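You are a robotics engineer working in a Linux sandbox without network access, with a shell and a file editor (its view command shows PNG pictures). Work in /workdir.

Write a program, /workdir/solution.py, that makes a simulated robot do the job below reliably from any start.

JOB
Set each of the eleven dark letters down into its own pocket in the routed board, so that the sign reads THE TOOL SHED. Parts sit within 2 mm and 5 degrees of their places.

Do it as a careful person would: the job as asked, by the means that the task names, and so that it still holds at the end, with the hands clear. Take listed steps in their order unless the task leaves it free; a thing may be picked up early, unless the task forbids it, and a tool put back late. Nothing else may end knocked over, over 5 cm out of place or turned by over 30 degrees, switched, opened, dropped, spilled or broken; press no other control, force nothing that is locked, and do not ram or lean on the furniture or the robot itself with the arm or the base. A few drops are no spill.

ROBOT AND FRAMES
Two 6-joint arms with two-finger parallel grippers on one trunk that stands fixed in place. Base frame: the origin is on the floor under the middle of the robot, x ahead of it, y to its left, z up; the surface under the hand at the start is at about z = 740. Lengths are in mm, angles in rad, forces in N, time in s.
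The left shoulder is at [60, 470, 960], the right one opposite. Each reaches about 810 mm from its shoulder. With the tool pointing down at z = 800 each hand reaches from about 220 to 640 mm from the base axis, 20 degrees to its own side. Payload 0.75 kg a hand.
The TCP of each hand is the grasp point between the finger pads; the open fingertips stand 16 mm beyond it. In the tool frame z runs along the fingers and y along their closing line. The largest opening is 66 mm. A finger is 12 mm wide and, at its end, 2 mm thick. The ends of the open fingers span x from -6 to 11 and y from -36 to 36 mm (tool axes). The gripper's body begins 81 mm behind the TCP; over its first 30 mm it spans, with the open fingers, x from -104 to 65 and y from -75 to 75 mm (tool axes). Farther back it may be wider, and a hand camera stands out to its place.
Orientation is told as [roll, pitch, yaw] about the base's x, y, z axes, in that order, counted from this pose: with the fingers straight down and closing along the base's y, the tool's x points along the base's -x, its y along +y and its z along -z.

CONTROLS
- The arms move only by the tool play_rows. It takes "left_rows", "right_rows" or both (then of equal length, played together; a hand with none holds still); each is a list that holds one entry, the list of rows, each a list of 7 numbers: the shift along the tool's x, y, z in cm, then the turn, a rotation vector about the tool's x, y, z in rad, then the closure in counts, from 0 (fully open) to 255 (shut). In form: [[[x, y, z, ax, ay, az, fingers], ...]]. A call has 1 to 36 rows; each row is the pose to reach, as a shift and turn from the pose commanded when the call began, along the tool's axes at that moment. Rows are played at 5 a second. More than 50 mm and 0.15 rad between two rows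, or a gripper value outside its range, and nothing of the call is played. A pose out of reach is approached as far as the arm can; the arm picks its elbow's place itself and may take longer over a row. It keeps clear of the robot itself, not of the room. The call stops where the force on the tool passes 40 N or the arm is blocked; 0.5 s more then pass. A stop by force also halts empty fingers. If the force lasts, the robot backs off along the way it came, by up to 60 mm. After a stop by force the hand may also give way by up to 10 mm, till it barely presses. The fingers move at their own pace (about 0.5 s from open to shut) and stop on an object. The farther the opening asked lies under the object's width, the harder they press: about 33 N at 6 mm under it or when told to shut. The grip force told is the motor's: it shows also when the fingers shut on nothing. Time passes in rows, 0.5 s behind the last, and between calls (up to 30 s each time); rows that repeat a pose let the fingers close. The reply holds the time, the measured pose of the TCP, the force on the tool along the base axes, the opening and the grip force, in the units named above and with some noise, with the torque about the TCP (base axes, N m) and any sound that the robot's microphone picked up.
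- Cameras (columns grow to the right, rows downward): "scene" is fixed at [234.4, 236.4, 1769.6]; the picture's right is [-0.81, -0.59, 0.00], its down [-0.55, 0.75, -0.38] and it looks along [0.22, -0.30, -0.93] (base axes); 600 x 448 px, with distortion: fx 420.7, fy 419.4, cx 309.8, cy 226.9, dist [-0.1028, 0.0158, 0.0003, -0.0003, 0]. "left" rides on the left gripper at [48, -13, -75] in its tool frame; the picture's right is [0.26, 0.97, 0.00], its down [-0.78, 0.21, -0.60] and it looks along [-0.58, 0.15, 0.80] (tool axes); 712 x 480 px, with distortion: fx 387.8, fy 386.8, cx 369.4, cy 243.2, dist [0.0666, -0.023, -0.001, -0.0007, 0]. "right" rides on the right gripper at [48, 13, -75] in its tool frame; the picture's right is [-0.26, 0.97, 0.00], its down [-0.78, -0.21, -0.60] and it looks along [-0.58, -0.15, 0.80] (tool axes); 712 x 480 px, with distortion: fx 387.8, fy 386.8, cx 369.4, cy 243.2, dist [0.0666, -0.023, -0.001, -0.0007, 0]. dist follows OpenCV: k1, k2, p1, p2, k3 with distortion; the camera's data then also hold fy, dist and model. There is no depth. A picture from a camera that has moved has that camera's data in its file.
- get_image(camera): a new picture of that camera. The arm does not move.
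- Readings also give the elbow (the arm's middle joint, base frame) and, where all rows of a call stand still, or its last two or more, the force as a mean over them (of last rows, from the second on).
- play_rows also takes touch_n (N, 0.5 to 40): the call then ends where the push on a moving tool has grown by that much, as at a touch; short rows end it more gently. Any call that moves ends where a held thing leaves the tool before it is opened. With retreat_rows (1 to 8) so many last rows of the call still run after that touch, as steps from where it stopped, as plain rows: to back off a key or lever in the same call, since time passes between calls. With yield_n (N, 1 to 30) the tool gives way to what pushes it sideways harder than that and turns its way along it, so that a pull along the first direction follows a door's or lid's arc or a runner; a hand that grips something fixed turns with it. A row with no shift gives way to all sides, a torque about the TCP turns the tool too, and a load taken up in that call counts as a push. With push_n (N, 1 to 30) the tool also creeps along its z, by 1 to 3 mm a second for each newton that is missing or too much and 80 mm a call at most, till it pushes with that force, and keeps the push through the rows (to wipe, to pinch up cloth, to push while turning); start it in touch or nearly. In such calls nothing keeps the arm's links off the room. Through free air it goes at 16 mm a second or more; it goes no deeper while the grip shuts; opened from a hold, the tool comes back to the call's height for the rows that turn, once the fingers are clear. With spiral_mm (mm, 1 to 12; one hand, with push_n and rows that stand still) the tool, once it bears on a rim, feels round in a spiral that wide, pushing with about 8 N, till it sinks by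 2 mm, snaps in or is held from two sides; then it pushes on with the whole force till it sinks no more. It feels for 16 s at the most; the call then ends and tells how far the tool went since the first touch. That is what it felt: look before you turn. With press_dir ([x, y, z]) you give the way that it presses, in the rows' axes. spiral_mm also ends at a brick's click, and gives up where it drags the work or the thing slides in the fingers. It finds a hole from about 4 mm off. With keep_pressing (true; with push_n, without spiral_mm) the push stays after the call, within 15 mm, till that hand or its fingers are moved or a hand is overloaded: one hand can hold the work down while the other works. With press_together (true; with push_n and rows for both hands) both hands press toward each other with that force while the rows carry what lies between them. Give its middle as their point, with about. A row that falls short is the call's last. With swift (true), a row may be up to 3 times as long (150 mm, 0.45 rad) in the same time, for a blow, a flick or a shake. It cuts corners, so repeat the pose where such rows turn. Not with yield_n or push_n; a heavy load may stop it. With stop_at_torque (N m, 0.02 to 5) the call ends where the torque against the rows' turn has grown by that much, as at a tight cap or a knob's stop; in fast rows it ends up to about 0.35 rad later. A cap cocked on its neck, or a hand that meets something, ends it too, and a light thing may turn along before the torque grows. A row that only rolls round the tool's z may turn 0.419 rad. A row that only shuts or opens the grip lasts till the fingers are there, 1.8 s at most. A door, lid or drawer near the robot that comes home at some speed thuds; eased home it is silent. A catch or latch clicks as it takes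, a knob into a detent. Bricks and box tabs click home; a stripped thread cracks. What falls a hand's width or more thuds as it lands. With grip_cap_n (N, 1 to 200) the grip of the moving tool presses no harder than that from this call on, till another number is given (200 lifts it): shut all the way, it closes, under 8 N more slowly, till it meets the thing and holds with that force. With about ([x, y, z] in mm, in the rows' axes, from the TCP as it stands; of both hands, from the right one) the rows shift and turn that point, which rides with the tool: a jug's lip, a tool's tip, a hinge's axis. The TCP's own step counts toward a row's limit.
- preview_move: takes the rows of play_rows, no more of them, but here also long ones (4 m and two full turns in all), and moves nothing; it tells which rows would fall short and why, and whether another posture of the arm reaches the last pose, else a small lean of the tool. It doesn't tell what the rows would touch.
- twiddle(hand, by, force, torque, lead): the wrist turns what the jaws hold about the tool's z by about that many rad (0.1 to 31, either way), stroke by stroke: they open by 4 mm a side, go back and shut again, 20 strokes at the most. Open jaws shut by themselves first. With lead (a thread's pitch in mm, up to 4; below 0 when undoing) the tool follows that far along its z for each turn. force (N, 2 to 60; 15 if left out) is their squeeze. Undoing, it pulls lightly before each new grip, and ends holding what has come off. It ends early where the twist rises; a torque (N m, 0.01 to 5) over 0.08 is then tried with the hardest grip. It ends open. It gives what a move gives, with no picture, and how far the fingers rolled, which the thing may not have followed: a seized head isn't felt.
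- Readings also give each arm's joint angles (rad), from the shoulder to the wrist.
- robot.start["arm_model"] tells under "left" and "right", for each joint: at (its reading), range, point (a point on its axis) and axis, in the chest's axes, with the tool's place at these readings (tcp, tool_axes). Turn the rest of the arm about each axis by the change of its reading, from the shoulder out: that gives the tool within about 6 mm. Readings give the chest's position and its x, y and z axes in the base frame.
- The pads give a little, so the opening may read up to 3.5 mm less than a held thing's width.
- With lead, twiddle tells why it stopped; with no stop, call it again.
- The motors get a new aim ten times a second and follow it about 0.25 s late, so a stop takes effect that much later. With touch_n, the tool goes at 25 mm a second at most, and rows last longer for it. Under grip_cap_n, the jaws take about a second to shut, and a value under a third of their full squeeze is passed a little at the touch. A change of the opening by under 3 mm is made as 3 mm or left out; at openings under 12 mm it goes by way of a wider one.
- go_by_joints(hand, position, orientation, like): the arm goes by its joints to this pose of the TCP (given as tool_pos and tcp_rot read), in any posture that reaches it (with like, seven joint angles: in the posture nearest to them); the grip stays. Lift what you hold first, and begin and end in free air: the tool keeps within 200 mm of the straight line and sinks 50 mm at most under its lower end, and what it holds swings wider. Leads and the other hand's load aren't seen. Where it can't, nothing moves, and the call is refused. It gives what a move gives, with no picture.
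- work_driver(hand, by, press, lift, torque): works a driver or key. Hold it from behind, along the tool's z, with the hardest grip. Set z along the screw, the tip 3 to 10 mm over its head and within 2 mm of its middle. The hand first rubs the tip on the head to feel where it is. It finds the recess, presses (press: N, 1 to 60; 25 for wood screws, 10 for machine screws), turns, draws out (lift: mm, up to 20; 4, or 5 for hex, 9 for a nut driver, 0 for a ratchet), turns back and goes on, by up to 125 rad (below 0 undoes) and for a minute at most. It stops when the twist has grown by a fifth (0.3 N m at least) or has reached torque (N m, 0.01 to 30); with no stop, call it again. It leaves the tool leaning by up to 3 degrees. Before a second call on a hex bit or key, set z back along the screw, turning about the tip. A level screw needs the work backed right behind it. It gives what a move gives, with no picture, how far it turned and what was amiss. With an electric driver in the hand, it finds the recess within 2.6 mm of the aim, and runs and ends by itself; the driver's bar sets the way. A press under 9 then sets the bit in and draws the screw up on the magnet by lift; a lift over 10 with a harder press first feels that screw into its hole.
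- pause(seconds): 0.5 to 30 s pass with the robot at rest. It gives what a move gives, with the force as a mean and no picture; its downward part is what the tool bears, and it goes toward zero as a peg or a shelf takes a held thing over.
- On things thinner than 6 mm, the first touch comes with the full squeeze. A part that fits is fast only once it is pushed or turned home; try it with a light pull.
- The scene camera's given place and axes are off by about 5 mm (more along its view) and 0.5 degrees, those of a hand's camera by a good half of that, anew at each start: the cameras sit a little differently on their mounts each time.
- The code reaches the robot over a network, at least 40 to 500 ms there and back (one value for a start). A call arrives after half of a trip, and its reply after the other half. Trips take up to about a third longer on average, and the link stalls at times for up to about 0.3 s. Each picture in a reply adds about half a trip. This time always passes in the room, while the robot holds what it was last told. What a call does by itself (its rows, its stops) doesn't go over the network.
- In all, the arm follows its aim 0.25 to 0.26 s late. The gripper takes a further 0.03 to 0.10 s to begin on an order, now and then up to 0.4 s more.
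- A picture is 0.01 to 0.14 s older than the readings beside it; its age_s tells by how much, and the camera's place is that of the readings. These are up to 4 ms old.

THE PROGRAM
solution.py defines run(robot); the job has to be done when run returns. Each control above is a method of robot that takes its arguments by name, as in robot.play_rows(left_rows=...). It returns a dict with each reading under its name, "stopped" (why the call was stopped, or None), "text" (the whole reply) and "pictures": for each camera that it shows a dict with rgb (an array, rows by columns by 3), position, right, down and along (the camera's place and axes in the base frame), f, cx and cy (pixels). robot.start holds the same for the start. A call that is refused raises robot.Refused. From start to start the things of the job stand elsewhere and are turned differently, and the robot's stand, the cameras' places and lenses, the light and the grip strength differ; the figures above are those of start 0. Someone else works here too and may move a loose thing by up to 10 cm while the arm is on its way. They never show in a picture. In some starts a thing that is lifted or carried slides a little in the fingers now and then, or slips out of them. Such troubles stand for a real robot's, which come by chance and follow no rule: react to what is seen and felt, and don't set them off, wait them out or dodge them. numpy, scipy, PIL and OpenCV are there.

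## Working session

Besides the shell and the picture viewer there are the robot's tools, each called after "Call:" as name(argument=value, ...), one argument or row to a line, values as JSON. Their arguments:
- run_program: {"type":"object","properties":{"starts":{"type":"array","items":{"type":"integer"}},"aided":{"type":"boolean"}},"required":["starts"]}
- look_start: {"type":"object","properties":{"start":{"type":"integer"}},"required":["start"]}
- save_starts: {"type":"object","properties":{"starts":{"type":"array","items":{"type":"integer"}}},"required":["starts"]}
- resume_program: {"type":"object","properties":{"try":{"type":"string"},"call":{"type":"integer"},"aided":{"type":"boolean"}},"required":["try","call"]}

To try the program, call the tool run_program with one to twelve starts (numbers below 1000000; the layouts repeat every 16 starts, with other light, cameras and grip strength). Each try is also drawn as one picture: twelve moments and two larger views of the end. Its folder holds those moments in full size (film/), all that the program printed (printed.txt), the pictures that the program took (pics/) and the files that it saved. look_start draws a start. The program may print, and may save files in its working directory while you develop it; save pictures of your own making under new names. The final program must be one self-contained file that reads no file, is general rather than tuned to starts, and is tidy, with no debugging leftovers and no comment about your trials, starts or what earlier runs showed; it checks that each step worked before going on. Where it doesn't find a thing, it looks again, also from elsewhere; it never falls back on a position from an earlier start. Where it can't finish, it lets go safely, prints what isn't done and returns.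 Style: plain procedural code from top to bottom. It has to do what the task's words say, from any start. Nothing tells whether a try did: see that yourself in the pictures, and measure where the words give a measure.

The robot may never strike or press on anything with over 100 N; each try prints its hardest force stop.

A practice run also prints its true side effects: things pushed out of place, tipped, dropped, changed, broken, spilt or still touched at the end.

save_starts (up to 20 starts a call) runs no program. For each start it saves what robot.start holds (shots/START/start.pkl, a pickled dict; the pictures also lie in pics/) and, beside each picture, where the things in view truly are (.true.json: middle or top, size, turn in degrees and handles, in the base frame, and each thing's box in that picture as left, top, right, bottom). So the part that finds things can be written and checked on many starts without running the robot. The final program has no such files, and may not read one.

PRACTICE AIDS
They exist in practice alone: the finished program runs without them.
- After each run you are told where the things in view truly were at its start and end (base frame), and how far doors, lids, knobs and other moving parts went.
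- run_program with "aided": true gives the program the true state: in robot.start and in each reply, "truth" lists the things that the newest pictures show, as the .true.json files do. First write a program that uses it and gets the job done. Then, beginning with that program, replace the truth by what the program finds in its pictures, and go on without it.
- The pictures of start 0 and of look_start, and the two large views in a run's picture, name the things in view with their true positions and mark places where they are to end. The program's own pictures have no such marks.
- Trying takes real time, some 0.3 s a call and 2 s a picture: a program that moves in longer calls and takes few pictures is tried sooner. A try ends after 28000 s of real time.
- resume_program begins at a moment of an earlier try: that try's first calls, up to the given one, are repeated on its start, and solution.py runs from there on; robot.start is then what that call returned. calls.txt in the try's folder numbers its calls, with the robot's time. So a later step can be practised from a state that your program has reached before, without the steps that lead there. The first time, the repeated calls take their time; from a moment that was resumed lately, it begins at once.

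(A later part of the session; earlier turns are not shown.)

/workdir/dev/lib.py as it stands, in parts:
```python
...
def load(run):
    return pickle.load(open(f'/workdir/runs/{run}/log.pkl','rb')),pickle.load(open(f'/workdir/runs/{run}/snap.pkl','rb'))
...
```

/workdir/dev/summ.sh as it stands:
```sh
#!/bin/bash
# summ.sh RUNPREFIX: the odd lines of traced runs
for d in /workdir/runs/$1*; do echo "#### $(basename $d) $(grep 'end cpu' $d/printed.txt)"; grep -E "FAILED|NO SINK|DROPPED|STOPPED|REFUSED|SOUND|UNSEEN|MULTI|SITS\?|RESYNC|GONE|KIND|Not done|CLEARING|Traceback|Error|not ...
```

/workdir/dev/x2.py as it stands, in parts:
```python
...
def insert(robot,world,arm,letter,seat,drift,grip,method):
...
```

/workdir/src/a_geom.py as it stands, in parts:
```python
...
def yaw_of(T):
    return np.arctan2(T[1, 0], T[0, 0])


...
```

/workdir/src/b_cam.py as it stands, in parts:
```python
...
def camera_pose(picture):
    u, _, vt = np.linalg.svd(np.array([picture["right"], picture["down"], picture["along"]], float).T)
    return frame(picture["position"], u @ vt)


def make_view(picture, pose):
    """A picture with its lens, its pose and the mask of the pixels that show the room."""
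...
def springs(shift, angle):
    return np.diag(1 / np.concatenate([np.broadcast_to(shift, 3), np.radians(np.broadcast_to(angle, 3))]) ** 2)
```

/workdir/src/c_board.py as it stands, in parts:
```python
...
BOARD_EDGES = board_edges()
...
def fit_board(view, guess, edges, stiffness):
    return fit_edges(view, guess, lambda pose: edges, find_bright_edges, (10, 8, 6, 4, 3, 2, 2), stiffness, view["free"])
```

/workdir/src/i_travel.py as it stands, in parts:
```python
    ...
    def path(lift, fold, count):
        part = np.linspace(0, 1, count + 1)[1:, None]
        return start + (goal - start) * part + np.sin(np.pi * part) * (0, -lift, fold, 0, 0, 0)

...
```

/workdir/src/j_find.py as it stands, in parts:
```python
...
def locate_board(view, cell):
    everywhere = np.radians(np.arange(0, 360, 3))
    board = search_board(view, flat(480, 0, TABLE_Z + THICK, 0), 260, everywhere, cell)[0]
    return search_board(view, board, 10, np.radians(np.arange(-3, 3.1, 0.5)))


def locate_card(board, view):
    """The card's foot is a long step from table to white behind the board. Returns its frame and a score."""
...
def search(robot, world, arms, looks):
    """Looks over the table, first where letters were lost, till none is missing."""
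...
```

Call:
run_program(
  starts=[25,26,27,28,29,30,31,32,33,34,35,36],
  aided=true,
)

```text
start 25: the program ran to its end; ended at 605 s after 291 calls; force stops 0; side effects: none; picture: runs/020_start25/film.png
truly, at the start (base frame, mm): t-shaped letter middle [526.0, -242.0, 749.0], turned -58.0 degrees; h-shaped letter middle [469.0, 250.0, 749.0], turned -70.0 degrees; e-shaped letter middle [475.0, -340.0, 749.0], turned -4.0 degrees; t-shaped letter middle [449.0, 395.0, 749.0], turned 156.0 degrees; o-shaped letter middle [647.0, 260.0, 749.0], turned -46.0 degrees; o-shaped letter middle [656.0, -381.0, 749.0], turned -91.0 degrees; l-shaped letter middle [354.0, 334.0, 749.0], turned 82.0 degrees; s-shaped letter middle [356.0, -259.0, 749.0], turned -52.0 degrees; h-shaped letter middle [631.0, -289.0, 749.0], turned 44.0 degrees; e-shaped letter middle [559.0, 260.0, 749.0], turned -97.0 degrees; d-shaped letter middle [664.0, -156.0, 749.0], turned -157.0 degrees; routed sign board middle [495.0, 0.0, 749.0], turned -90.0 degrees
truly, at the end (base frame, mm): t-shaped letter middle [531.0, -11.0, 761.0], turned -90.0 degrees; h-shaped letter middle [530.0, 99.0, 761.0], turned 90.0 degrees; e-shaped letter middle [458.0, -22.0, 761.0], turned -90.0 degrees; t-shaped letter middle [530.0, 143.0, 761.0], turned -90.0 degrees; o-shaped letter middle [531.0, -99.0, 761.0], turned 90.0 degrees; o-shaped letter middle [530.0, -56.0, 761.0], turned -90.0 degrees; l-shaped letter middle [530.0, -144.0, 761.0], turned -90.0 degrees; s-shaped letter middle [458.0, 66.0, 761.0], turned 90.0 degrees; e-shaped letter middle [531.0, 54.0, 761.0], turned -90.0 degrees; d-shaped letter middle [458.0, -67.0, 761.0], turned -91.0 degrees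; radio module middle [463.0, 537.0, 758.0], turned -90.0 degrees; motor driver middle [463.0, 582.0, 760.0], turned -90.0 degrees; motor driver middle [517.0, 537.0, 760.0], turned -90.0 degrees; motor driver middle [517.0, 582.0, 760.0], turned -90.0 degrees; motor driver middle [463.0, 627.0, 760.0], turned -90.0 degrees; terminal block middle [517.0, 627.0, 759.0], turned -90.0 degrees

start 26: the program ran to its end; ended at 515 s after 280 calls; force stops 0; side effects: none; picture: runs/020_start26/film.png
truly, at the start (base frame, mm): t-shaped letter middle [479.0, -303.0, 749.0], turned -108.0 degrees; h-shaped letter middle [389.0, 275.0, 749.0], turned -78.0 degrees; e-shaped letter middle [450.0, -374.0, 749.0], turned 13.0 degrees; t-shaped letter middle [588.0, 386.0, 749.0], turned 178.0 degrees; o-shaped letter middle [641.0, 284.0, 749.0], turned -71.0 degrees; o-shaped letter middle [628.0, -366.0, 749.0], turned -78.0 degrees; l-shaped letter middle [465.0, 265.0, 749.0], turned 61.0 degrees; s-shaped letter middle [326.0, -236.0, 749.0], turned -17.0 degrees; h-shaped letter middle [508.0, -386.0, 749.0], turned 13.0 degrees; e-shaped letter middle [539.0, 263.0, 749.0], turned -112.0 degrees; d-shaped letter middle [637.0, -231.0, 749.0], turned -170.0 degrees; routed sign board middle [495.0, 0.0, 749.0], turned -90.0 degrees
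truly, at the end (base frame, mm): h-shaped letter middle [530.0, 99.0, 761.0], turned 90.0 degrees; t-shaped letter middle [530.0, 143.0, 761.0], turned -90.0 degrees; o-shaped letter middle [531.0, -99.0, 761.0], turned 91.0 degrees; l-shaped letter middle [531.0, -143.0, 761.0], turned -90.0 degrees; radio module middle [463.0, 538.0, 758.0], turned -90.0 degrees; motor driver middle [463.0, 582.0, 760.0], turned -90.0 degrees; motor driver middle [517.0, 538.0, 760.0], turned -90.0 degrees; motor driver middle [517.0, 583.0, 760.0], turned -90.0 degrees; motor driver middle [463.0, 628.0, 760.0], turned -90.0 degrees

start 27: the program ran to its end; ended at 602 s after 289 calls; force stops 0; side effects: none; picture: runs/020_start27/film.png
truly, at the start (base frame, mm): t-shaped letter middle [525.0, -253.0, 749.0], turned -83.0 degrees; h-shaped letter middle [339.0, 194.0, 749.0], turned -114.0 degrees; e-shaped letter middle [356.0, -319.0, 749.0], turned -43.0 degrees; t-shaped letter middle [431.0, 263.0, 749.0], turned -176.0 degrees; o-shaped letter middle [617.0, 308.0, 749.0], turned -95.0 degrees; o-shaped letter middle [648.0, -382.0, 749.0], turned -93.0 degrees; l-shaped letter middle [478.0, 375.0, 749.0], turned 44.0 degrees; s-shaped letter middle [455.0, -277.0, 749.0], turned -38.0 degrees; h-shaped letter middle [531.0, -371.0, 749.0], turned 19.0 degrees; e-shaped letter middle [533.0, 253.0, 749.0], turned -117.0 degrees; d-shaped letter middle [604.0, -284.0, 749.0], turned -175.0 degrees; routed sign board middle [495.0, 0.0, 749.0], turned -90.0 degrees
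truly, at the end (base frame, mm): t-shaped letter middle [531.0, -11.0, 761.0], turned -90.0 degrees; h-shaped letter middle [530.0, 99.0, 761.0], turned 90.0 degrees; e-shaped letter middle [458.0, -23.0, 761.0], turned -90.0 degrees; t-shaped letter middle [531.0, 142.0, 761.0], turned -90.0 degrees; o-shaped letter middle [530.0, -100.0, 761.0], turned 89.0 degrees; o-shaped letter middle [530.0, -56.0, 761.0], turned -90.0 degrees; l-shaped letter middle [530.0, -143.0, 761.0], turned -90.0 degrees; s-shaped letter middle [459.0, 65.0, 761.0], turned 90.0 degrees; h-shaped letter middle [458.0, 21.0, 761.0], turned 90.0 degrees; e-shaped letter middle [530.0, 54.0, 761.0], turned -90.0 degrees; d-shaped letter middle [458.0, -66.0, 761.0], turned -90.0 degrees; radio module middle [463.0, 537.0, 758.0], turned -90.0 degrees; motor driver middle [463.0, 582.0, 760.0], turned -90.0 degrees; motor driver middle [517.0, 537.0, 760.0], turned -90.0 degrees; motor driver middle [517.0, 582.0, 760.0], turned -90.0 degrees; motor driver middle [463.0, 627.0, 760.0], turned -90.0 degrees

start 28: the program ran to its end; ended at 530 s after 286 calls; force stops 0; side effects: none; picture: runs/020_start28/film.png
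truly, at the start (base frame, mm): t-shaped letter middle [555.0, -257.0, 749.0], turned -98.0 degrees; h-shaped letter middle [402.0, 269.0, 749.0], turned -102.0 degrees; e-shaped letter middle [328.0, -298.0, 749.0], turned -10.0 degrees; t-shaped letter middle [493.0, 368.0, 749.0], turned -154.0 degrees; o-shaped letter middle [627.0, 249.0, 749.0], turned -105.0 degrees; o-shaped letter middle [727.0, -333.0, 749.0], turned -104.0 degrees; l-shaped letter middle [410.0, 363.0, 749.0], turned 114.0 degrees; s-shaped letter middle [400.0, -295.0, 749.0], turned -77.0 degrees; h-shaped letter middle [481.0, -360.0, 749.0], turned 21.0 degrees; e-shaped letter middle [547.0, 278.0, 749.0], turned -109.0 degrees; d-shaped letter middle [625.0, -278.0, 749.0], turned -143.0 degrees; routed sign board middle [495.0, 0.0, 749.0], turned -90.0 degrees
truly, at the end (base frame, mm): t-shaped letter middle [530.0, -11.0, 761.0], turned -90.0 degrees; h-shaped letter middle [530.0, 99.0, 761.0], turned 90.0 degrees; e-shaped letter middle [459.0, -22.0, 761.0], turned -90.0 degrees; t-shaped letter middle [530.0, 143.0, 761.0], turned -90.0 degrees; o-shaped letter middle [530.0, -99.0, 761.0], turned 90.0 degrees; o-shaped letter middle [530.0, -56.0, 761.0], turned -90.0 degrees; l-shaped letter middle [531.0, -144.0, 761.0], turned -90.0 degrees; s-shaped letter middle [459.0, 66.0, 761.0], turned -90.0 degrees; h-shaped letter middle [458.0, 21.0, 761.0], turned -90.0 degrees; e-shaped letter middle [530.0, 55.0, 761.0], turned -90.0 degrees; d-shaped letter middle [458.0, -66.0, 761.0], turned -90.0 degrees; radio module middle [463.0, 538.0, 758.0], turned -90.0 degrees; motor driver middle [517.0, 538.0, 760.0], turned -90.0 degrees; motor driver middle [463.0,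 582.0, 760.0], turned -90.0 degrees; motor driver middle [517.0, 583.0, 760.0], turned -90.0 degrees; motor driver middle [463.0, 628.0, 760.0], turned -90.0 degrees

start 29: the program ran to its end; ended at 549 s after 279 calls; force stops 0; side effects: none; picture: runs/020_start29/film.png
truly, at the start (base frame, mm): t-shaped letter middle [511.0, -243.0, 749.0], turned -58.0 degrees; h-shaped letter middle [344.0, 261.0, 749.0], turned -132.0 degrees; e-shaped letter middle [358.0, -288.0, 749.0], turned 20.0 degrees; t-shaped letter middle [560.0, 384.0, 749.0], turned -157.0 degrees; o-shaped letter middle [636.0, 282.0, 749.0], turned -74.0 degrees; o-shaped letter middle [632.0, -265.0, 749.0], turned -66.0 degrees; l-shaped letter middle [450.0, 264.0, 749.0], turned 70.0 degrees; s-shaped letter middle [463.0, -309.0, 749.0], turned -71.0 degrees; h-shaped letter middle [594.0, -368.0, 749.0], turned -27.0 degrees; e-shaped letter middle [534.0, 267.0, 749.0], turned -123.0 degrees; d-shaped letter middle [716.0, -220.0, 749.0], turned -149.0 degrees; routed sign board middle [495.0, 0.0, 749.0], turned -90.0 degrees
truly, at the end (base frame, mm): t-shaped letter middle [530.0, -11.0, 761.0], turned -90.0 degrees; h-shaped letter middle [531.0, 100.0, 761.0], turned 90.0 degrees; e-shaped letter middle [458.0, -21.0, 761.0], turned -90.0 degrees; t-shaped letter middle [531.0, 143.0, 761.0], turned -90.0 degrees; o-shaped letter middle [531.0, -98.0, 761.0], turned 90.0 degrees; o-shaped letter middle [531.0, -54.0, 761.0], turned -91.0 degrees; l-shaped letter middle [531.0, -143.0, 761.0], turned -90.0 degrees; s-shaped letter middle [459.0, 66.0, 761.0], turned -89.0 degrees; h-shaped letter middle [459.0, 22.0, 761.0], turned 90.0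 degrees; e-shaped letter middle [531.0, 55.0, 761.0], turned -90.0 degrees; d-shaped letter middle [458.0, -66.0, 761.0], turned -90.0 degrees; radio module middle [463.0, 537.0, 758.0], turned -90.0 degrees; motor driver middle [463.0, 582.0, 760.0], turned -90.0 degrees; motor driver middle [517.0, 537.0, 760.0], turned -90.0 degrees; motor driver middle [517.0, 582.0, 760.0], turned -90.0 degrees; motor driver middle [463.0, 627.0, 760.0], turned -90.0 degrees

start 30: the program ran to its end; ended at 541 s after 280 calls; force stops 0; side effects: none; picture: runs/020_start30/film.png
truly, at the start (base frame, mm): t-shaped letter middle [435.0, -287.0, 749.0], turned -58.0 degrees; h-shaped letter middle [393.0, 244.0, 749.0], turned -85.0 degrees; e-shaped letter middle [400.0, -376.0, 749.0], turned -3.0 degrees; t-shaped letter middle [569.0, 342.0, 749.0], turned 174.0 degrees; o-shaped letter middle [644.0, 312.0, 749.0], turned -58.0 degrees; o-shaped letter middle [686.0, -356.0, 749.0], turned -103.0 degrees; l-shaped letter middle [370.0, 334.0, 749.0], turned 44.0 degrees; s-shaped letter middle [343.0, -140.0, 749.0], turned -27.0 degrees; h-shaped letter middle [574.0, -383.0, 749.0], turned -15.0 degrees; e-shaped letter middle [550.0, 245.0, 749.0], turned -113.0 degrees; d-shaped letter middle [673.0, -274.0, 749.0], turned -166.0 degrees; routed sign board middle [495.0, 0.0, 749.0], turned -90.0 degrees
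truly, at the end (base frame, mm): t-shaped letter middle [531.0, -11.0, 761.0], turned -89.0 degrees; h-shaped letter middle [530.0, 99.0, 761.0], turned 90.0 degrees; e-shaped letter middle [458.0, -23.0, 761.0], turned -90.0 degrees; t-shaped letter middle [531.0, 143.0, 761.0], turned -90.0 degrees; o-shaped letter middle [531.0, -100.0, 761.0], turned -90.0 degrees; o-shaped letter middle [531.0, -56.0, 761.0], turned -90.0 degrees; s-shaped letter middle [458.0, 65.0, 761.0], turned -90.0 degrees; h-shaped letter middle [458.0, 22.0, 761.0], turned -90.0 degrees; e-shaped letter middle [530.0, 55.0, 761.0], turned -90.0 degrees; d-shaped letter middle [458.0, -66.0, 761.0], turned -90.0 degrees; radio module middle [463.0, 537.0, 758.0], turned -90.0 degrees; motor driver middle [517.0, 537.0, 760.0], turned -90.0 degrees; motor driver middle [463.0, 582.0, 760.0], turned -90.0 degrees; motor driver middle [517.0, 582.0, 760.0], turned -90.0 degrees; motor driver middle [463.0, 627.0, 760.0], turned -90.0 degrees

start 31: the program ran to its end; ended at 27 s after 19 calls; force stops 0; side effects: none; picture: runs/020_start31/film.png
truly, at the start (base frame, mm): t-shaped letter middle [486.0, -279.0, 749.0], turned -97.0 degrees; h-shaped letter middle [413.0, 269.0, 749.0], turned -104.0 degrees; e-shaped letter middle [418.0, -360.0, 749.0], turned -2.0 degrees; t-shaped letter middle [558.0, 334.0, 749.0], turned -161.0 degrees; o-shaped letter middle [647.0, 290.0, 749.0], turned -59.0 degrees; o-shaped letter middle [609.0, -357.0, 749.0], turned -107.0 degrees; l-shaped letter middle [480.0, 381.0, 749.0], turned 89.0 degrees; s-shaped letter middle [354.0, -251.0, 749.0], turned -71.0 degrees; h-shaped letter middle [498.0, -341.0,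 749.0], turned -10.0 degrees; e-shaped letter middle [531.0, 263.0, 749.0], turned -107.0 degrees; d-shaped letter middle [651.0, -281.0, 749.0], turned -141.0 degrees; routed sign board middle [495.0, 0.0, 749.0], turned -90.0 degrees
truly, at the end (base frame, mm): t-shaped letter middle [486.0, -279.0, 749.0], turned -97.0 degrees; h-shaped letter middle [413.0, 269.0, 749.0], turned -104.0 degrees; e-shaped letter middle [418.0, -360.0, 749.0], turned -2.0 degrees; t-shaped letter middle [558.0, 334.0, 749.0], turned -161.0 degrees; o-shaped letter middle [647.0, 290.0, 749.0], turned -59.0 degrees; o-shaped letter middle [609.0, -357.0, 749.0], turned -107.0 degrees; l-shaped letter middle [480.0, 381.0, 749.0], turned 89.0 degrees; s-shaped letter middle [354.0, -251.0, 749.0], turned -71.0 degrees; h-shaped letter middle [498.0, -341.0, 749.0], turned -10.0 degrees; e-shaped letter middle [531.0, 263.0, 749.0], turned -107.0 degrees; d-shaped letter middle [651.0, -281.0, 749.0], turned -141.0 degrees; routed sign board middle [495.0, 0.0, 749.0], turned -90.0 degrees

start 32: the program ran to its end; ended at 579 s after 267 calls; force stops 0; side effects: none; picture: runs/020_start32/film.png
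truly, at the start (base frame, mm): t-shaped letter middle [554.0, -267.0, 749.0], turned -52.0 degrees; h-shaped letter middle [360.0, 254.0, 749.0], turned -86.0 degrees; e-shaped letter middle [484.0, -362.0, 749.0], turned 14.0 degrees; t-shaped letter middle [429.0, 285.0, 749.0], turned -158.0 degrees; o-shaped letter middle [619.0, 289.0, 749.0], turned -77.0 degrees; o-shaped letter middle [715.0, -327.0, 749.0], turned -73.0 degrees; l-shaped letter middle [453.0, 352.0, 749.0], turned 67.0 degrees; s-shaped letter middle [329.0, -170.0, 749.0], turned -34.0 degrees; h-shaped letter middle [580.0, -363.0, 749.0], turned -2.0 degrees; e-shaped letter middle [542.0, 246.0, 749.0], turned -109.0 degrees; d-shaped letter middle [699.0, -192.0, 749.0], turned -140.0 degrees; routed sign board middle [495.0, 0.0, 749.0], turned -90.0 degrees
truly, at the end (base frame, mm): t-shaped letter middle [530.0, -11.0, 761.0], turned -90.0 degrees; h-shaped letter middle [531.0, 99.0, 761.0], turned 90.0 degrees; e-shaped letter middle [458.0, -22.0, 761.0], turned -90.0 degrees; t-shaped letter middle [531.0, 142.0, 761.0], turned -90.0 degrees; o-shaped letter middle [530.0, -100.0, 761.0], turned 90.0 degrees; o-shaped letter middle [531.0, -55.0, 761.0], turned -90.0 degrees; l-shaped letter middle [531.0, -144.0, 761.0], turned -90.0 degrees; s-shaped letter middle [458.0, 65.0, 761.0], turned -90.0 degrees; h-shaped letter middle [459.0, 22.0, 761.0], turned -90.0 degrees; e-shaped letter middle [531.0, 55.0, 761.0], turned -90.0 degrees; d-shaped letter middle [459.0, -66.0, 761.0], turned -89.0 degrees; radio module middle [463.0, 537.0, 758.0], turned -90.0 degrees; motor driver middle [517.0, 537.0, 760.0], turned -90.0 degrees; motor driver middle [517.0, 582.0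, 760.0], turned -90.0 degrees

start 33: the program ran to its end; ended at 523 s after 265 calls; force stops 0; side effects: none; picture: runs/020_start33/film.png
truly, at the start (base frame, mm): t-shaped letter middle [533.0, -281.0, 749.0], turned -85.0 degrees; h-shaped letter middle [407.0, 276.0, 749.0], turned -135.0 degrees; e-shaped letter middle [457.0, -379.0, 749.0], turned -27.0 degrees; t-shaped letter middle [490.0, 353.0, 749.0], turned 172.0 degrees; o-shaped letter middle [664.0, 285.0, 749.0], turned -42.0 degrees; o-shaped letter middle [682.0, -369.0, 749.0], turned -135.0 degrees; l-shaped letter middle [397.0, 383.0, 749.0], turned 100.0 degrees; s-shaped letter middle [454.0, -278.0, 749.0], turned -84.0 degrees; h-shaped letter middle [567.0, -373.0, 749.0], turned 32.0 degrees; e-shaped letter middle [552.0, 256.0, 749.0], turned -123.0 degrees; d-shaped letter middle [612.0, -273.0, 749.0], turned -154.0 degrees; routed sign board middle [495.0, 0.0, 749.0], turned -90.0 degrees
truly, at the end (base frame, mm): t-shaped letter middle [530.0, -12.0, 761.0], turned -90.0 degrees; h-shaped letter middle [530.0, 99.0, 761.0], turned 90.0 degrees; e-shaped letter middle [458.0, -23.0, 761.0], turned -90.0 degrees; t-shaped letter middle [530.0, 143.0, 761.0], turned -90.0 degrees; o-shaped letter middle [531.0, -100.0, 761.0], turned -90.0 degrees; o-shaped letter middle [531.0, -56.0, 761.0], turned -90.0 degrees; s-shaped letter middle [458.0, 66.0, 761.0], turned -90.0 degrees; h-shaped letter middle [458.0, 21.0, 761.0], turned 90.0 degrees; e-shaped letter middle [530.0, 54.0, 761.0], turned -90.0 degrees; d-shaped letter middle [458.0, -66.0, 761.0], turned -90.0 degrees; radio module middle [463.0, 537.0, 758.0], turned -90.0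 degrees; motor driver middle [463.0, 582.0, 760.0], turned -90.0 degrees; motor driver middle [517.0, 537.0, 760.0], turned -90.0 degrees; motor driver middle [517.0, 582.0, 760.0], turned -90.0 degrees; motor driver middle [463.0, 627.0, 760.0], turned -90.0 degrees

start 34: the program ran to its end; ended at 504 s after 272 calls; force stops 0; side effects: none; picture: runs/020_start34/film.png
truly, at the start (base frame, mm): t-shaped letter middle [434.0, -250.0, 749.0], turned -69.0 degrees; h-shaped letter middle [377.0, 279.0, 749.0], turned -113.0 degrees; e-shaped letter middle [346.0, -312.0, 749.0], turned 20.0 degrees; t-shaped letter middle [463.0, 288.0, 749.0], turned -168.0 degrees; o-shaped letter middle [624.0, 308.0, 749.0], turned -97.0 degrees; o-shaped letter middle [649.0, -361.0, 749.0], turned -106.0 degrees; l-shaped letter middle [447.0, 359.0, 749.0], turned 85.0 degrees; s-shaped letter middle [345.0, -200.0, 749.0], turned -49.0 degrees; h-shaped letter middle [614.0, -297.0, 749.0], turned -5.0 degrees; e-shaped letter middle [547.0, 270.0, 749.0], turned -97.0 degrees; d-shaped letter middle [709.0, -254.0, 749.0], turned -141.0 degrees; routed sign board middle [495.0, 0.0, 749.0], turned -90.0 degrees
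truly, at the end (base frame, mm): t-shaped letter middle [530.0, -11.0, 761.0], turned -90.0 degrees; h-shaped letter middle [531.0, 99.0, 761.0], turned 90.0 degrees; e-shaped letter middle [459.0, -22.0, 761.0], turned -89.0 degrees; t-shaped letter middle [531.0, 143.0, 761.0], turned -90.0 degrees; o-shaped letter middle [530.0, -100.0, 761.0], turned 90.0 degrees; o-shaped letter middle [530.0, -55.0, 761.0], turned -90.0 degrees; l-shaped letter middle [530.0, -144.0, 761.0], turned -90.0 degrees; s-shaped letter middle [459.0, 66.0, 761.0], turned -89.0 degrees; h-shaped letter middle [458.0, 22.0, 761.0], turned 90.0 degrees; e-shaped letter middle [531.0, 55.0, 761.0], turned -90.0 degrees; d-shaped letter middle [458.0, -66.0, 761.0], turned -89.0 degrees; motor driver middle [517.0, 537.0, 760.0], turned -90.0 degrees

start 35: the program ran to its end; ended at 569 s after 274 calls; force stops 0; side effects: none; picture: runs/020_start35/film.png
truly, at the start (base frame, mm): t-shaped letter middle [530.0, -295.0, 749.0], turned -87.0 degrees; h-shaped letter middle [371.0, 287.0, 749.0], turned -110.0 degrees; e-shaped letter middle [374.0, -278.0, 749.0], turned -24.0 degrees; t-shaped letter middle [490.0, 376.0, 749.0], turned 147.0 degrees; o-shaped letter middle [625.0, 288.0, 749.0], turned -59.0 degrees; o-shaped letter middle [625.0, -261.0, 749.0], turned -99.0 degrees; l-shaped letter middle [452.0, 293.0, 749.0], turned 104.0 degrees; s-shaped letter middle [463.0, -264.0, 749.0], turned -81.0 degrees; h-shaped letter middle [655.0, -327.0, 749.0], turned -12.0 degrees; e-shaped letter middle [554.0, 269.0, 749.0], turned -106.0 degrees; d-shaped letter middle [696.0, -240.0, 749.0], turned -159.0 degrees; routed sign board middle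 [495.0, 0.0, 749.0], turned -90.0 degrees
truly, at the end (base frame, mm): t-shaped letter middle [530.0, -12.0, 761.0], turned -90.0 degrees; h-shaped letter middle [531.0, 98.0, 761.0], turned 90.0 degrees; e-shaped letter middle [458.0, -23.0, 761.0], turned -90.0 degrees; t-shaped letter middle [531.0, 142.0, 761.0], turned -90.0 degrees; o-shaped letter middle [530.0, -99.0, 761.0], turned -90.0 degrees; o-shaped letter middle [530.0, -56.0, 761.0], turned -90.0 degrees; l-shaped letter middle [531.0, -144.0, 761.0], turned -90.0 degrees; s-shaped letter middle [458.0, 66.0, 761.0], turned -90.0 degrees; h-shaped letter middle [459.0, 21.0, 761.0], turned 90.0 degrees; e-shaped letter middle [530.0, 54.0, 761.0], turned -90.0 degrees; d-shaped letter middle [458.0, -67.0, 761.0], turned -90.0 degrees; radio module middle [463.0, 537.0, 758.0], turned -90.0 degrees; motor driver middle [463.0, 582.0, 760.0], turned -90.0 degrees; motor driver middle [517.0, 537.0, 760.0], turned -90.0 degrees; motor driver middle [517.0, 582.0, 760.0], turned -90.0 degrees; motor driver middle [463.0, 627.0, 760.0], turned -90.0 degrees

start 36: the program ran to its end; ended at 604 s after 298 calls; force stops 0; side effects: none; picture: runs/020_start36/film.png
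truly, at the start (base frame, mm): t-shaped letter middle [497.0, -277.0, 749.0], turned -108.0 degrees; h-shaped letter middle [460.0, 261.0, 749.0], turned -137.0 degrees; e-shaped letter middle [478.0, -366.0, 749.0], turned -40.0 degrees; t-shaped letter middle [607.0, 374.0, 749.0], turned -174.0 degrees; o-shaped letter middle [628.0, 260.0, 749.0], turned -82.0 degrees; o-shaped letter middle [762.0, -288.0, 749.0], turned -86.0 degrees; l-shaped letter middle [445.0, 347.0, 749.0], turned 108.0 degrees; s-shaped letter middle [413.0, -257.0, 749.0], turned -52.0 degrees; h-shaped letter middle [584.0, -381.0, 749.0], turned 27.0 degrees; e-shaped letter middle [552.0, 257.0, 749.0], turned -101.0 degrees; d-shaped letter middle [674.0, -262.0, 749.0], turned -162.0 degrees; routed sign board middle [495.0, 0.0, 749.0], turned -90.0 degrees
truly, at the end (base frame, mm): t-shaped letter middle [530.0, -11.0, 761.0], turned -90.0 degrees; h-shaped letter middle [530.0, 99.0, 761.0], turned 90.0 degrees; e-shaped letter middle [458.0, -23.0, 761.0], turned -90.0 degrees; t-shaped letter middle [530.0, 143.0, 761.0], turned -90.0 degrees; o-shaped letter middle [530.0, -56.0, 761.0], turned 90.0 degrees; o-shaped letter middle [530.0, -100.0, 761.0], turned -90.0 degrees; l-shaped letter middle [531.0, -144.0, 761.0], turned -90.0 degrees; s-shaped letter middle [459.0, 66.0, 761.0], turned 90.0 degrees; h-shaped letter middle [458.0, 21.0, 761.0], turned 90.0 degrees; e-shaped letter middle [531.0, 54.0, 761.0], turned -90.0 degrees; d-shaped letter middle [459.0, -67.0, 761.0], turned -90.0 degrees; radio module middle [463.0, 537.0, 758.0], turned -90.0 degrees; motor driver middle [463.0, 582.0, 760.0], turned -90.0 degrees; motor driver middle [517.0, 537.0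, 760.0], turned -90.0 degrees; motor driver middle [517.0, 582.0, 760.0], turned -90.0 degrees; motor driver middle [463.0, 627.0, 760.0], turned -90.0 degrees
```

```bash
cd /workdir; dev/summ.sh 020 170; head -20 runs/020_start31/printed.txt | cut -c1-250
```

```text
#### 020_start25 [291 604s] end cpu 21
[254 522s] SITS? H 0.53 slant 5 TRUE h d[-1. -1. 0.] y90.0 t0
[285 588s] drift [1.4 0.56 0.72] [ 0.01 0.13 -0. ]
[290 601s] drift [1.29 0.24 0.94] [0.14 0.35 0.1 ]
#### 020_start26 [280 515s] end cpu 19
[226 408s] drift [1.37 0.51 0.39] [ 0. 0.12 -0.01]
[277 508s] drift [1. 0.89 0.95] [0.04 0.19 0.07]
#### 020_start27 [289 601s] end cpu 21
[285 589s] drift [2.15 0.56 0.51] [ 0.06 0.49 -0.01]
[288 597s] drift [ 1.84 -0.2 1.09] [0.07 0.31 0.05]
#### 020_start28 [286 530s] end cpu 20
[283 525s] drift [ 3.95 1.75 -2.12] [-0.2 0.35 -0.06]
[283 525s] SITS? T 0.36 slant 32 TRUE t d[-1. -0. 0.] y-90.0 t0
[285 527s] drift [0.1 2.75 5.03] [ 0.4 0.22 -0.09]
#### 020_start29 [279 548s] end cpu 19
[262 509s] NO SINK 8 -0.5,-0.1,8.3 2.3,0.9,7.4 0.8,0.3,3.1 0.9,0.4,3.3 0.5,-0.1,3.6 0.4,-0.3,3.9 0.4,-0.3,3.8 0.3,-0.2,4.0 rot [ 0.31 1.11 -0.04]
[276 541s] drift [ 0.9 -0.04 1.51] [-0.1 0.38 -0.08]
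#### 020_start30 [280 540s] end cpu 21
[71 137s] obs +T(538.2 431.0 749.2 y158 t0.2) s3.3 TRUE t d[-0.2 0. -0.2] y158.0 t0; GONE T(563.8 353.9 749.0 y174 t0.1) 
[71 137s] PICK FAILED gap 66.0 grip 0.0
[230 433s] drift [1.17 0.73 0.95] [ 0.16 -0.02 -0.11]
[253 484s] drift [ 0.24 0.06 -1.64] [-0.13 0.25 0.01]
[277 532s] drift [1.31 0.18 0.81] [0. 0.31 0.1 ]
#### 020_start31 [19 26s] end cpu 4
The board and the card behind it were not found.
Not done: the T in pocket 1 of 11.
Not done: the H in pocket 2 of 11.
Not done: the E in pocket 3 of 11.
Not done: the T in pocket 4 of 11.
Not done: the O in pocket 5 of 11.
Not done: the O in pocket 6 of 11.
Not done: the L in pocket 7 of 11.
Not done: the S in pocket 8 of 11.
Not done: the H in pocket 9 of 11.
Not done: the E in pocket 10 of 11.
Not done: the D in pocket 11 of 11.
#### 020_start32 [267 579s] end cpu 19
[264 571s] drift [0.76 1.08 1.49] [-0.11 0.4 -0.12]
#### 020_start33 [265 523s] end cpu 19
[213 418s] drift [1.74 0.79 4.26] [ 0.28 -0.03 -0.17]
[259 509s] drift [1.17 0.86 0.83] [0.02 0.15 0.01]
[264 520s] drift [-0.29 2.03 -1.29] [-0.69 -0.28 0.03]
#### 020_start34 [272 504s] end cpu 19
[127 222s] drift [ 0.27 -0.18 2.47] [ 0.07 -0.23 -0.02]
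#### 020_start35 [274 569s] end cpu 21
[78 160s] drift [ 0.61 -0.46 1.76] [-0.14 -0.3 -0.15]
[136 280s] hold ['0.52/95', '0.53/94'] MULTI 0.64 [ 0.12 0.05 -0.12] [-0.3 0.31 -0.05] TRUE o d[-0.5 -0.2 -0.3] y-90.0 t1
[233 489s] SITS? H 0.53 slant 6 TRUE h d[ 0. -1. 0.] y90.0 t0
[259 536s] hold ['0.20/132', '0.59/124'] MULTI 0.59 [-2.64 -0.23 -0.74] [0.43 0.59 0.08] TRUE d d[-1.3 0.3 1. ] y-158.0 t0
[268 553s] drift [1.25 0.7 0.47] [0.01 0.34 0.04]
#### 020_start36 [298 604s] end cpu 23
[86 167s] drift [ 1.23 -0.86 0.03] [ 0.28 -0.04 -0.28]
[179 358s] hold ['0.38/112', '0.34/113'] MULTI 0.50 [0.01 0.57 1.69] [ 0.28 -1.07 0.45] TRUE o d[ 1.5 -5.8 1.7] y12.0 t1
[186 374s] obs +O(324.4 -86.8 748.5 y11 t0.1) s3.0 TRUE o d[ 0.6 -0.2 0.5] y12.0 t0; GONE O(323.2 -81.6 749.0 y180 t0.0) 
[262 532s] drift [0.88 0.89 2.3 ] [ 0.13 -0.43 0.05]
[295 596s] drift [0.82 1.06 0.69] [-0.09 0.26 -0.02]
[19 26s] board False
The board and the card behind it were not found.
Not done: the T in pocket 1 of 11.
Not done: the H in pocket 2 of 11.
Not done: the E in pocket 3 of 11.
Not done: the T in pocket 4 of 11.
Not done: the O in pocket 5 of 11.
Not done: the O in pocket 6 of 11.
Not done: the L in pocket 7 of 11.
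Not done: the S in pocket 8 of 11.
Not done: the H in pocket 9 of 11.
Not done: the E in pocket 10 of 11.
Not done: the D in pocket 11 of 11.
[19 26s] end cpu 4
```

```bash
cd /workdir && cat dev/lib.py | head -60; ls runs/020_start31/pics | head -30; cat > dev/s1.py <<'E'
import sys; sys.path.insert(0,'dev')
from lib import *
L,S=load('020_start31')
ims=[]
for i,(n,kw,r) in enumerate(L):
    if n=='get_image':
        p=r['pictures'][kw['camera']]; v=make_view(p,camera_pose(p))
        b,s=locate_board(v,4); c,cs=locate_card(b,v)
        print(i,kw,b[:3,3],np.degrees(yaw_of(b)),s,c[:3,3],np.degrees(yaw_of(c)),cs, fit_board(v,b,BOARD_EDGES,springs(10,3))[1:])
        if len(ims)<4: ims.append(cv2.resize(np.asarray(p['rgb']),(600,448)))
cv2.imwrite('dev/out.png',np.vstack([np.hstack(ims[:2]),np.hstack(ims[2:])])[...,::-1])
E
python3 dev/s1.py
```

```text
import glob,pickle,sys,time
for _f in sorted(glob.glob('/workdir/src/[a-z]_*.py')): exec(compile(open(_f).read(),_f,'exec'))
np.set_printoptions(precision=2,suppress=True,linewidth=220)
def shots(run):
    L=pickle.load(open(f'/workdir/runs/{run}/log.pkl','rb')); out=[]; st={}
    for t,r,kw in L:
        if t=='snap':
            out.append(dict(h=kw['h'],kind=kw.get('kind'),pic=r['pictures'][kw['h']],r=dict(st),truth=r.get('truth'),kw=kw))
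        else: st.update({k:v for k,v in r.items() if k!='pictures'})
    return out,L[0][1]
RUNS=[f'005_start{i}' for i in (1,4,6,9,11,13)]
TRUE_BOARD=flat(495,0,758,-np.pi/2)
def save(name,ims,cols):
    ims=list(ims)
    while len(ims)%cols: ims.append(ims[0]*0)
    cv2.imwrite('/workdir/pics/'+name,np.clip(np.vstack([np.hstack(ims[i:i+cols]) for i in range(0,len(ims),cols)]),0,255).astype(np.uint8)[:,:,::-1])
def plot(series,w=300,h=260,title=''):
    im=np.full((h,w,3),255,np.uint8); X=np.concatenate([np.asarray(s[0],float) for s in series]); Y=np.concatenate([np.asarray(s[1],float) for s in series])
    x0,x1,y0,y1=X.min(),X.max()+1e-9,Y.min(),Y.max()+1e-9
    for (x,y),c in zip(series,[(200,0,0),(0,0,200),(0,140,0),(150,100,0),(150,0,150),(0,140,140)]*9):
        P=np.column_stack([35+(np.asarray(x)-x0)/(x1-x0)*(w-45),h-20-(np.asarray(y)-y0)/(y1-y0)*(h-40)]).astype(np.int32)
        cv2.polylines(im,[P],False,c,1,cv2.LINE_AA)
        for p in P: cv2.circle(im,tuple(map(int,p)),1,c,-1)
    for t,p in (('%.1f'%y1,(0,22)),('%.1f'%y0,(0,h-20)),('%.1f'%x0,(30,h-4)),('%.1f'%x1,(w-45,h-4)),(title,(w//2-30,12))): cv2.putText(im,t,p,0,0.4,(0,0,0),1,cv2.LINE_AA)
    return im
def load(run):
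    return pickle.load(open(f'/workdir/runs/{run}/log.pkl','rb')),pickle.load(open(f'/workdir/runs/{run}/snap.pkl','rb'))
def view_at(L,i,arm):
    v=make_view(L[i][2]['pictures'][arm['side']],tool_now(arm)@arm['mount']); v['free']=finger_mask(v,arm['mount'],arm['gap'],4); return v
def dots(im,view,kind,pose,col,z=1,c=(0,0),lowest=-99):
    P=visible_edges(view,kind,pose)[0]; P=P[P[:,2]>lowest]
    for p in (project(view,carry(pose,P))-c)*z+(z-1)/2: cv2.circle(im,(int(p[0]*4),int(p[1]*4)),4,col,-1,cv2.LINE_AA,2)
def crop(view,pose,items,size=400,mm=80,gain=1.5,lowest=-99):
    z=size/(mm*pixels_per_mm(view,pose[:3,3])); c=project(view,pose[:3,3])-size/2/z
    im=np.clip(cv2.warpAffine(view['rgb']*gain,np.array([[z,0,-z*c[0]+(z-1)/2],[0,z,-z*c[1]+(z-1)/2]]),(size,size),flags=cv2.INTER_CUBIC),0,255).astype(np.uint8)
    for kind,p,col in items: dots(im,view,kind,p,col,z,c,lowest)
    return im
000_left.json
000_left.png
000_right.json
000_right.png
000_scene.json
000_scene.png
006_scene.json
006_scene.png
009_scene.json
009_scene.png
013_scene.json
013_scene.png
017_right.json
017_right.png
018_left.json
018_left.png
021_right.json
021_right.png
022_left.json
022_left.png
5 {'camera': 'scene'} [518.02 -18.02 758.  ] -89.50000000000001 0.39506539702415466 [690.82 -37.69 740.  ] -81.50000000000001 0.5452101826667786 (0.46158844485794476, 1326)
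8 {'camera': 'scene'} [346. 152. 758.] 90.0 0.18058238923549652 [100.99 349.45 740.  ] 100.0 0.22549226880073547 (0.10020797111559368, 1326)
11 {'camera': 'scene'} [518.03 -17.96 758.  ] -89.00000000000001 0.34210270643234253 [691.42 -26.9  740.  ] -83.00000000000001 0.7139171361923218 (0.48714828700683616, 1326)
14 {'camera': 'right'} [502.     7.97 758.  ] -91.00000000000001 0.6482168436050415 [ 849.28 -112.61  740.  ] -83.00000000000001 0.3778546452522278 (0.7186747979143835, 585)
15 {'camera': 'left'} [319.83  40.47 758.  ] -92.00000000000003 0.3711722493171692 [599.93 261.47 740.  ] -94.00000000000003 0.32721662521362305 (0.0, 7)
18 {'camera': 'right'} [306.97  23.09 758.  ] -93.00000000000003 0.46594786643981934 [ 412.18 -137.77  740.  ] -91.00000000000003 0.5857710838317871 (0.00036326521745606204, 100)
19 {'camera': 'left'} [317.73 -77.6  758.  ] -92.50000000000003 0.3975157141685486 [440.98 119.25 740.  ] -93.50000000000004 0.7041831016540527 (0.008688744808482633, 159)
```

View /workdir/dev/out.png

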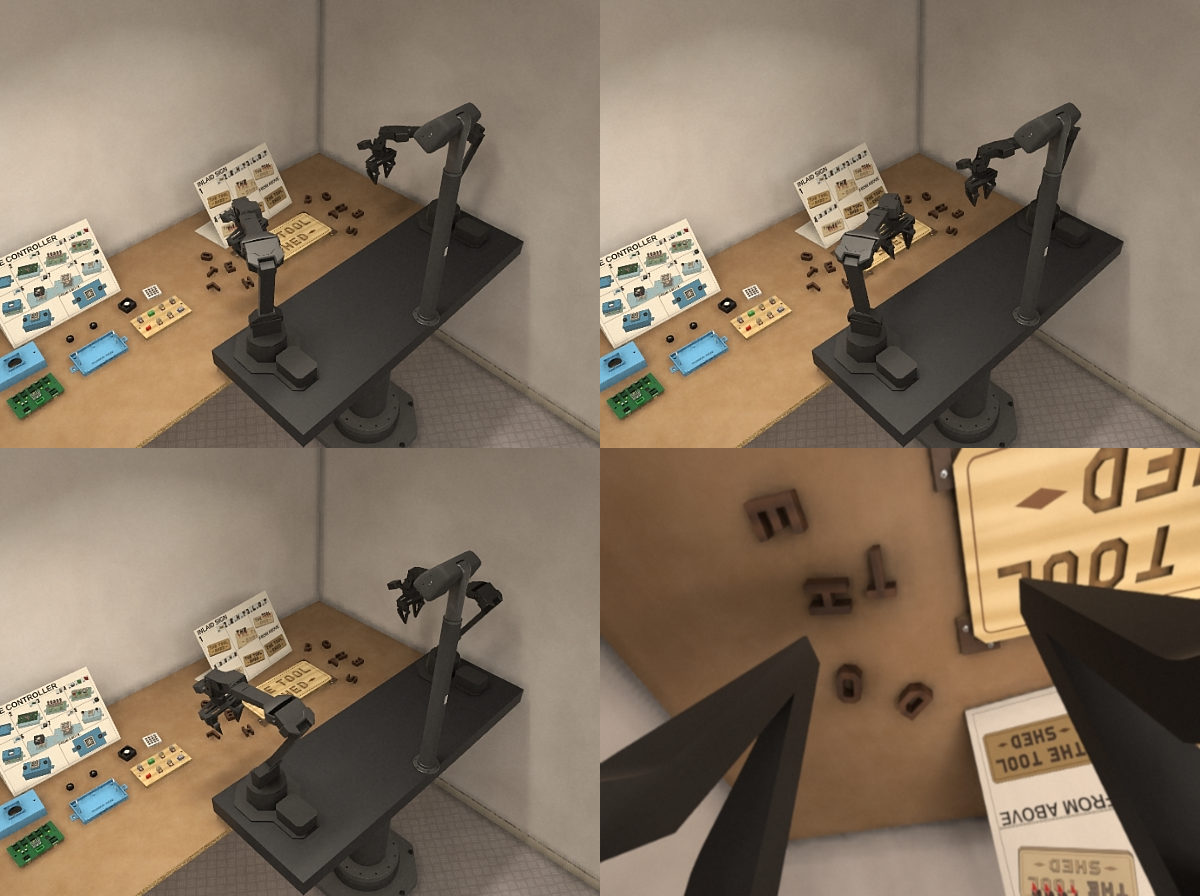

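```bash
cd /workdir && cat > dev/s2.py <<'E'
import json,glob,re,numpy as np
seen={}
for f in glob.glob('runs/*/pics/000_scene.json')+glob.glob('shots/*/pics/*scene.json'):
    s=int(re.search(r'(?:start|shots/)(\d+)',f)[1]); j=json.load(open(f)); seen[s]=j
for s in sorted(seen): j=seen[s]; print(s,np.round(j['position']),np.round(j['along'],2),round(j['f']))
E
python3 dev/s2.py; grep -h "board" runs/020*/printed.txt | cut -c1-120
```

```text
0 [ 234.  236. 1770.] [ 0.22 -0.3  -0.93] 421
1 [ 290.  716. 1539.] [ 0.14 -0.69 -0.71] 420
2 [-209.  927. 2185.] [ 0.34 -0.56 -0.76] 560
3 [ 252.  260. 1810.] [ 0.16 -0.29 -0.94] 390
4 [-148.  908. 2153.] [ 0.35 -0.55 -0.76] 560
5 [-185.  786. 2255.] [ 0.34 -0.49 -0.8 ] 560
6 [ 156. -348. 2125.] [ 0.17  0.22 -0.96] 558
7 [ 235.   42. 1795.] [ 0.25 -0.15 -0.96] 491
8 [-139.  967. 2255.] [ 0.29 -0.56 -0.77] 560
9 [ 248.  760. 1511.] [ 0.18 -0.71 -0.68] 444
10 [ 145. -490. 1639.] [ 0.3   0.46 -0.83] 449
11 [-279.  888. 2228.] [ 0.37 -0.52 -0.77] 560
12 [ -18.  988. 2263.] [ 0.23 -0.56 -0.79] 560
13 [ 224.  787. 1379.] [ 0.27 -0.78 -0.56] 477
14 [  16.  695. 1917.] [ 0.29 -0.54 -0.79] 545
15 [ 211.  102. 1816.] [ 0.24 -0.17 -0.96] 447
16 [ 223.  712. 1426.] [ 0.28 -0.72 -0.63] 443
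17 [ 205.   86. 1848.] [ 0.26 -0.13 -0.96] 489
18 [-315.  766. 2236.] [ 0.41 -0.48 -0.78] 560
19 [ -39. 1434. 1719.] [ 0.27 -0.83 -0.5 ] 560
21 [-348.  837. 2130.] [ 0.44 -0.52 -0.73] 560
22 [-254.  583. 1827.] [ 0.52 -0.46 -0.72] 560
23 [ -22.  572. 1918.] [ 0.36 -0.49 -0.79] 560
24 [  70.  813. 1926.] [ 0.22 -0.6  -0.77] 560
25 [-111.  779. 1856.] [ 0.4  -0.56 -0.73] 560
26 [-214. 1012. 2072.] [ 0.38 -0.61 -0.7 ] 560
27 [-246.  986. 2173.] [ 0.36 -0.58 -0.73] 560
28 [  52.  700. 1981.] [ 0.24 -0.51 -0.83] 560
29 [ 179. 1102. 1529.] [ 0.24 -0.82 -0.52] 560
30 [  -6. -509. 1606.] [ 0.42  0.49 -0.76] 461
31 [-863. 1186. 2216.] [ 0.57 -0.56 -0.61] 560
32 [ 131.  418. 1654.] [ 0.31 -0.45 -0.84] 452
33 [  78. -524. 1642.] [ 0.35  0.51 -0.78] 480
34 [ 183.  784. 1375.] [ 0.31 -0.77 -0.56] 488
35 [ 198. 1124. 1545.] [ 0.22 -0.82 -0.53] 560
36 [ 207. -491. 1638.] [ 0.26  0.48 -0.84] 418
[11 17s] board ('(494.0 -14.0 758.0 y-90 t0.0)', '(710.4 99.5 740.0 y-87 t0.0)')
[8 9s] board ('(500.0 18.0 758.0 y-90 t0.0)', '(695.9 -15.9 740.0 y-89 t0.0)')
[11 17s] board ('(496.0 -8.0 758.0 y-90 t0.0)', '(683.7 -103.7 740.0 y-89 t0.0)')
[5 6s] board ('(484.0 14.0 758.0 y-90 t0.0)', '(685.1 46.3 740.0 y-95 t0.0)')
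[5 5s] board ('(496.0 -10.0 758.0 y-90 t0.0)', '(709.7 28.3 740.0 y-91 t0.0)')
[11 17s] board ('(490.0 12.0 758.0 y-90 t0.0)', '(636.8 20.1 740.0 y-88 t0.0)')
[19 26s] board False
The board and the card behind it were not found.
[5 6s] board ('(496.0 2.0 758.0 y-90 t0.0)', '(688.4 80.8 740.0 y-88 t0.0)')
[5 6s] board ('(500.0 -4.0 758.0 y-90 t0.0)', '(706.1 -58.2 740.0 y-95 t0.0)')
[8 10s] board ('(486.0 12.0 758.0 y-91 t0.0)', '(680.9 25.7 740.0 y-90 t0.0)')
[5 6s] board ('(502.0 4.0 758.0 y-90 t0.0)', '(711.2 23.7 740.0 y-95 t0.0)')
[5 6s] board ('(484.0 -12.0 758.0 y-90 t0.0)', '(661.2 -3.1 740.0 y-91 t0.0)')
```

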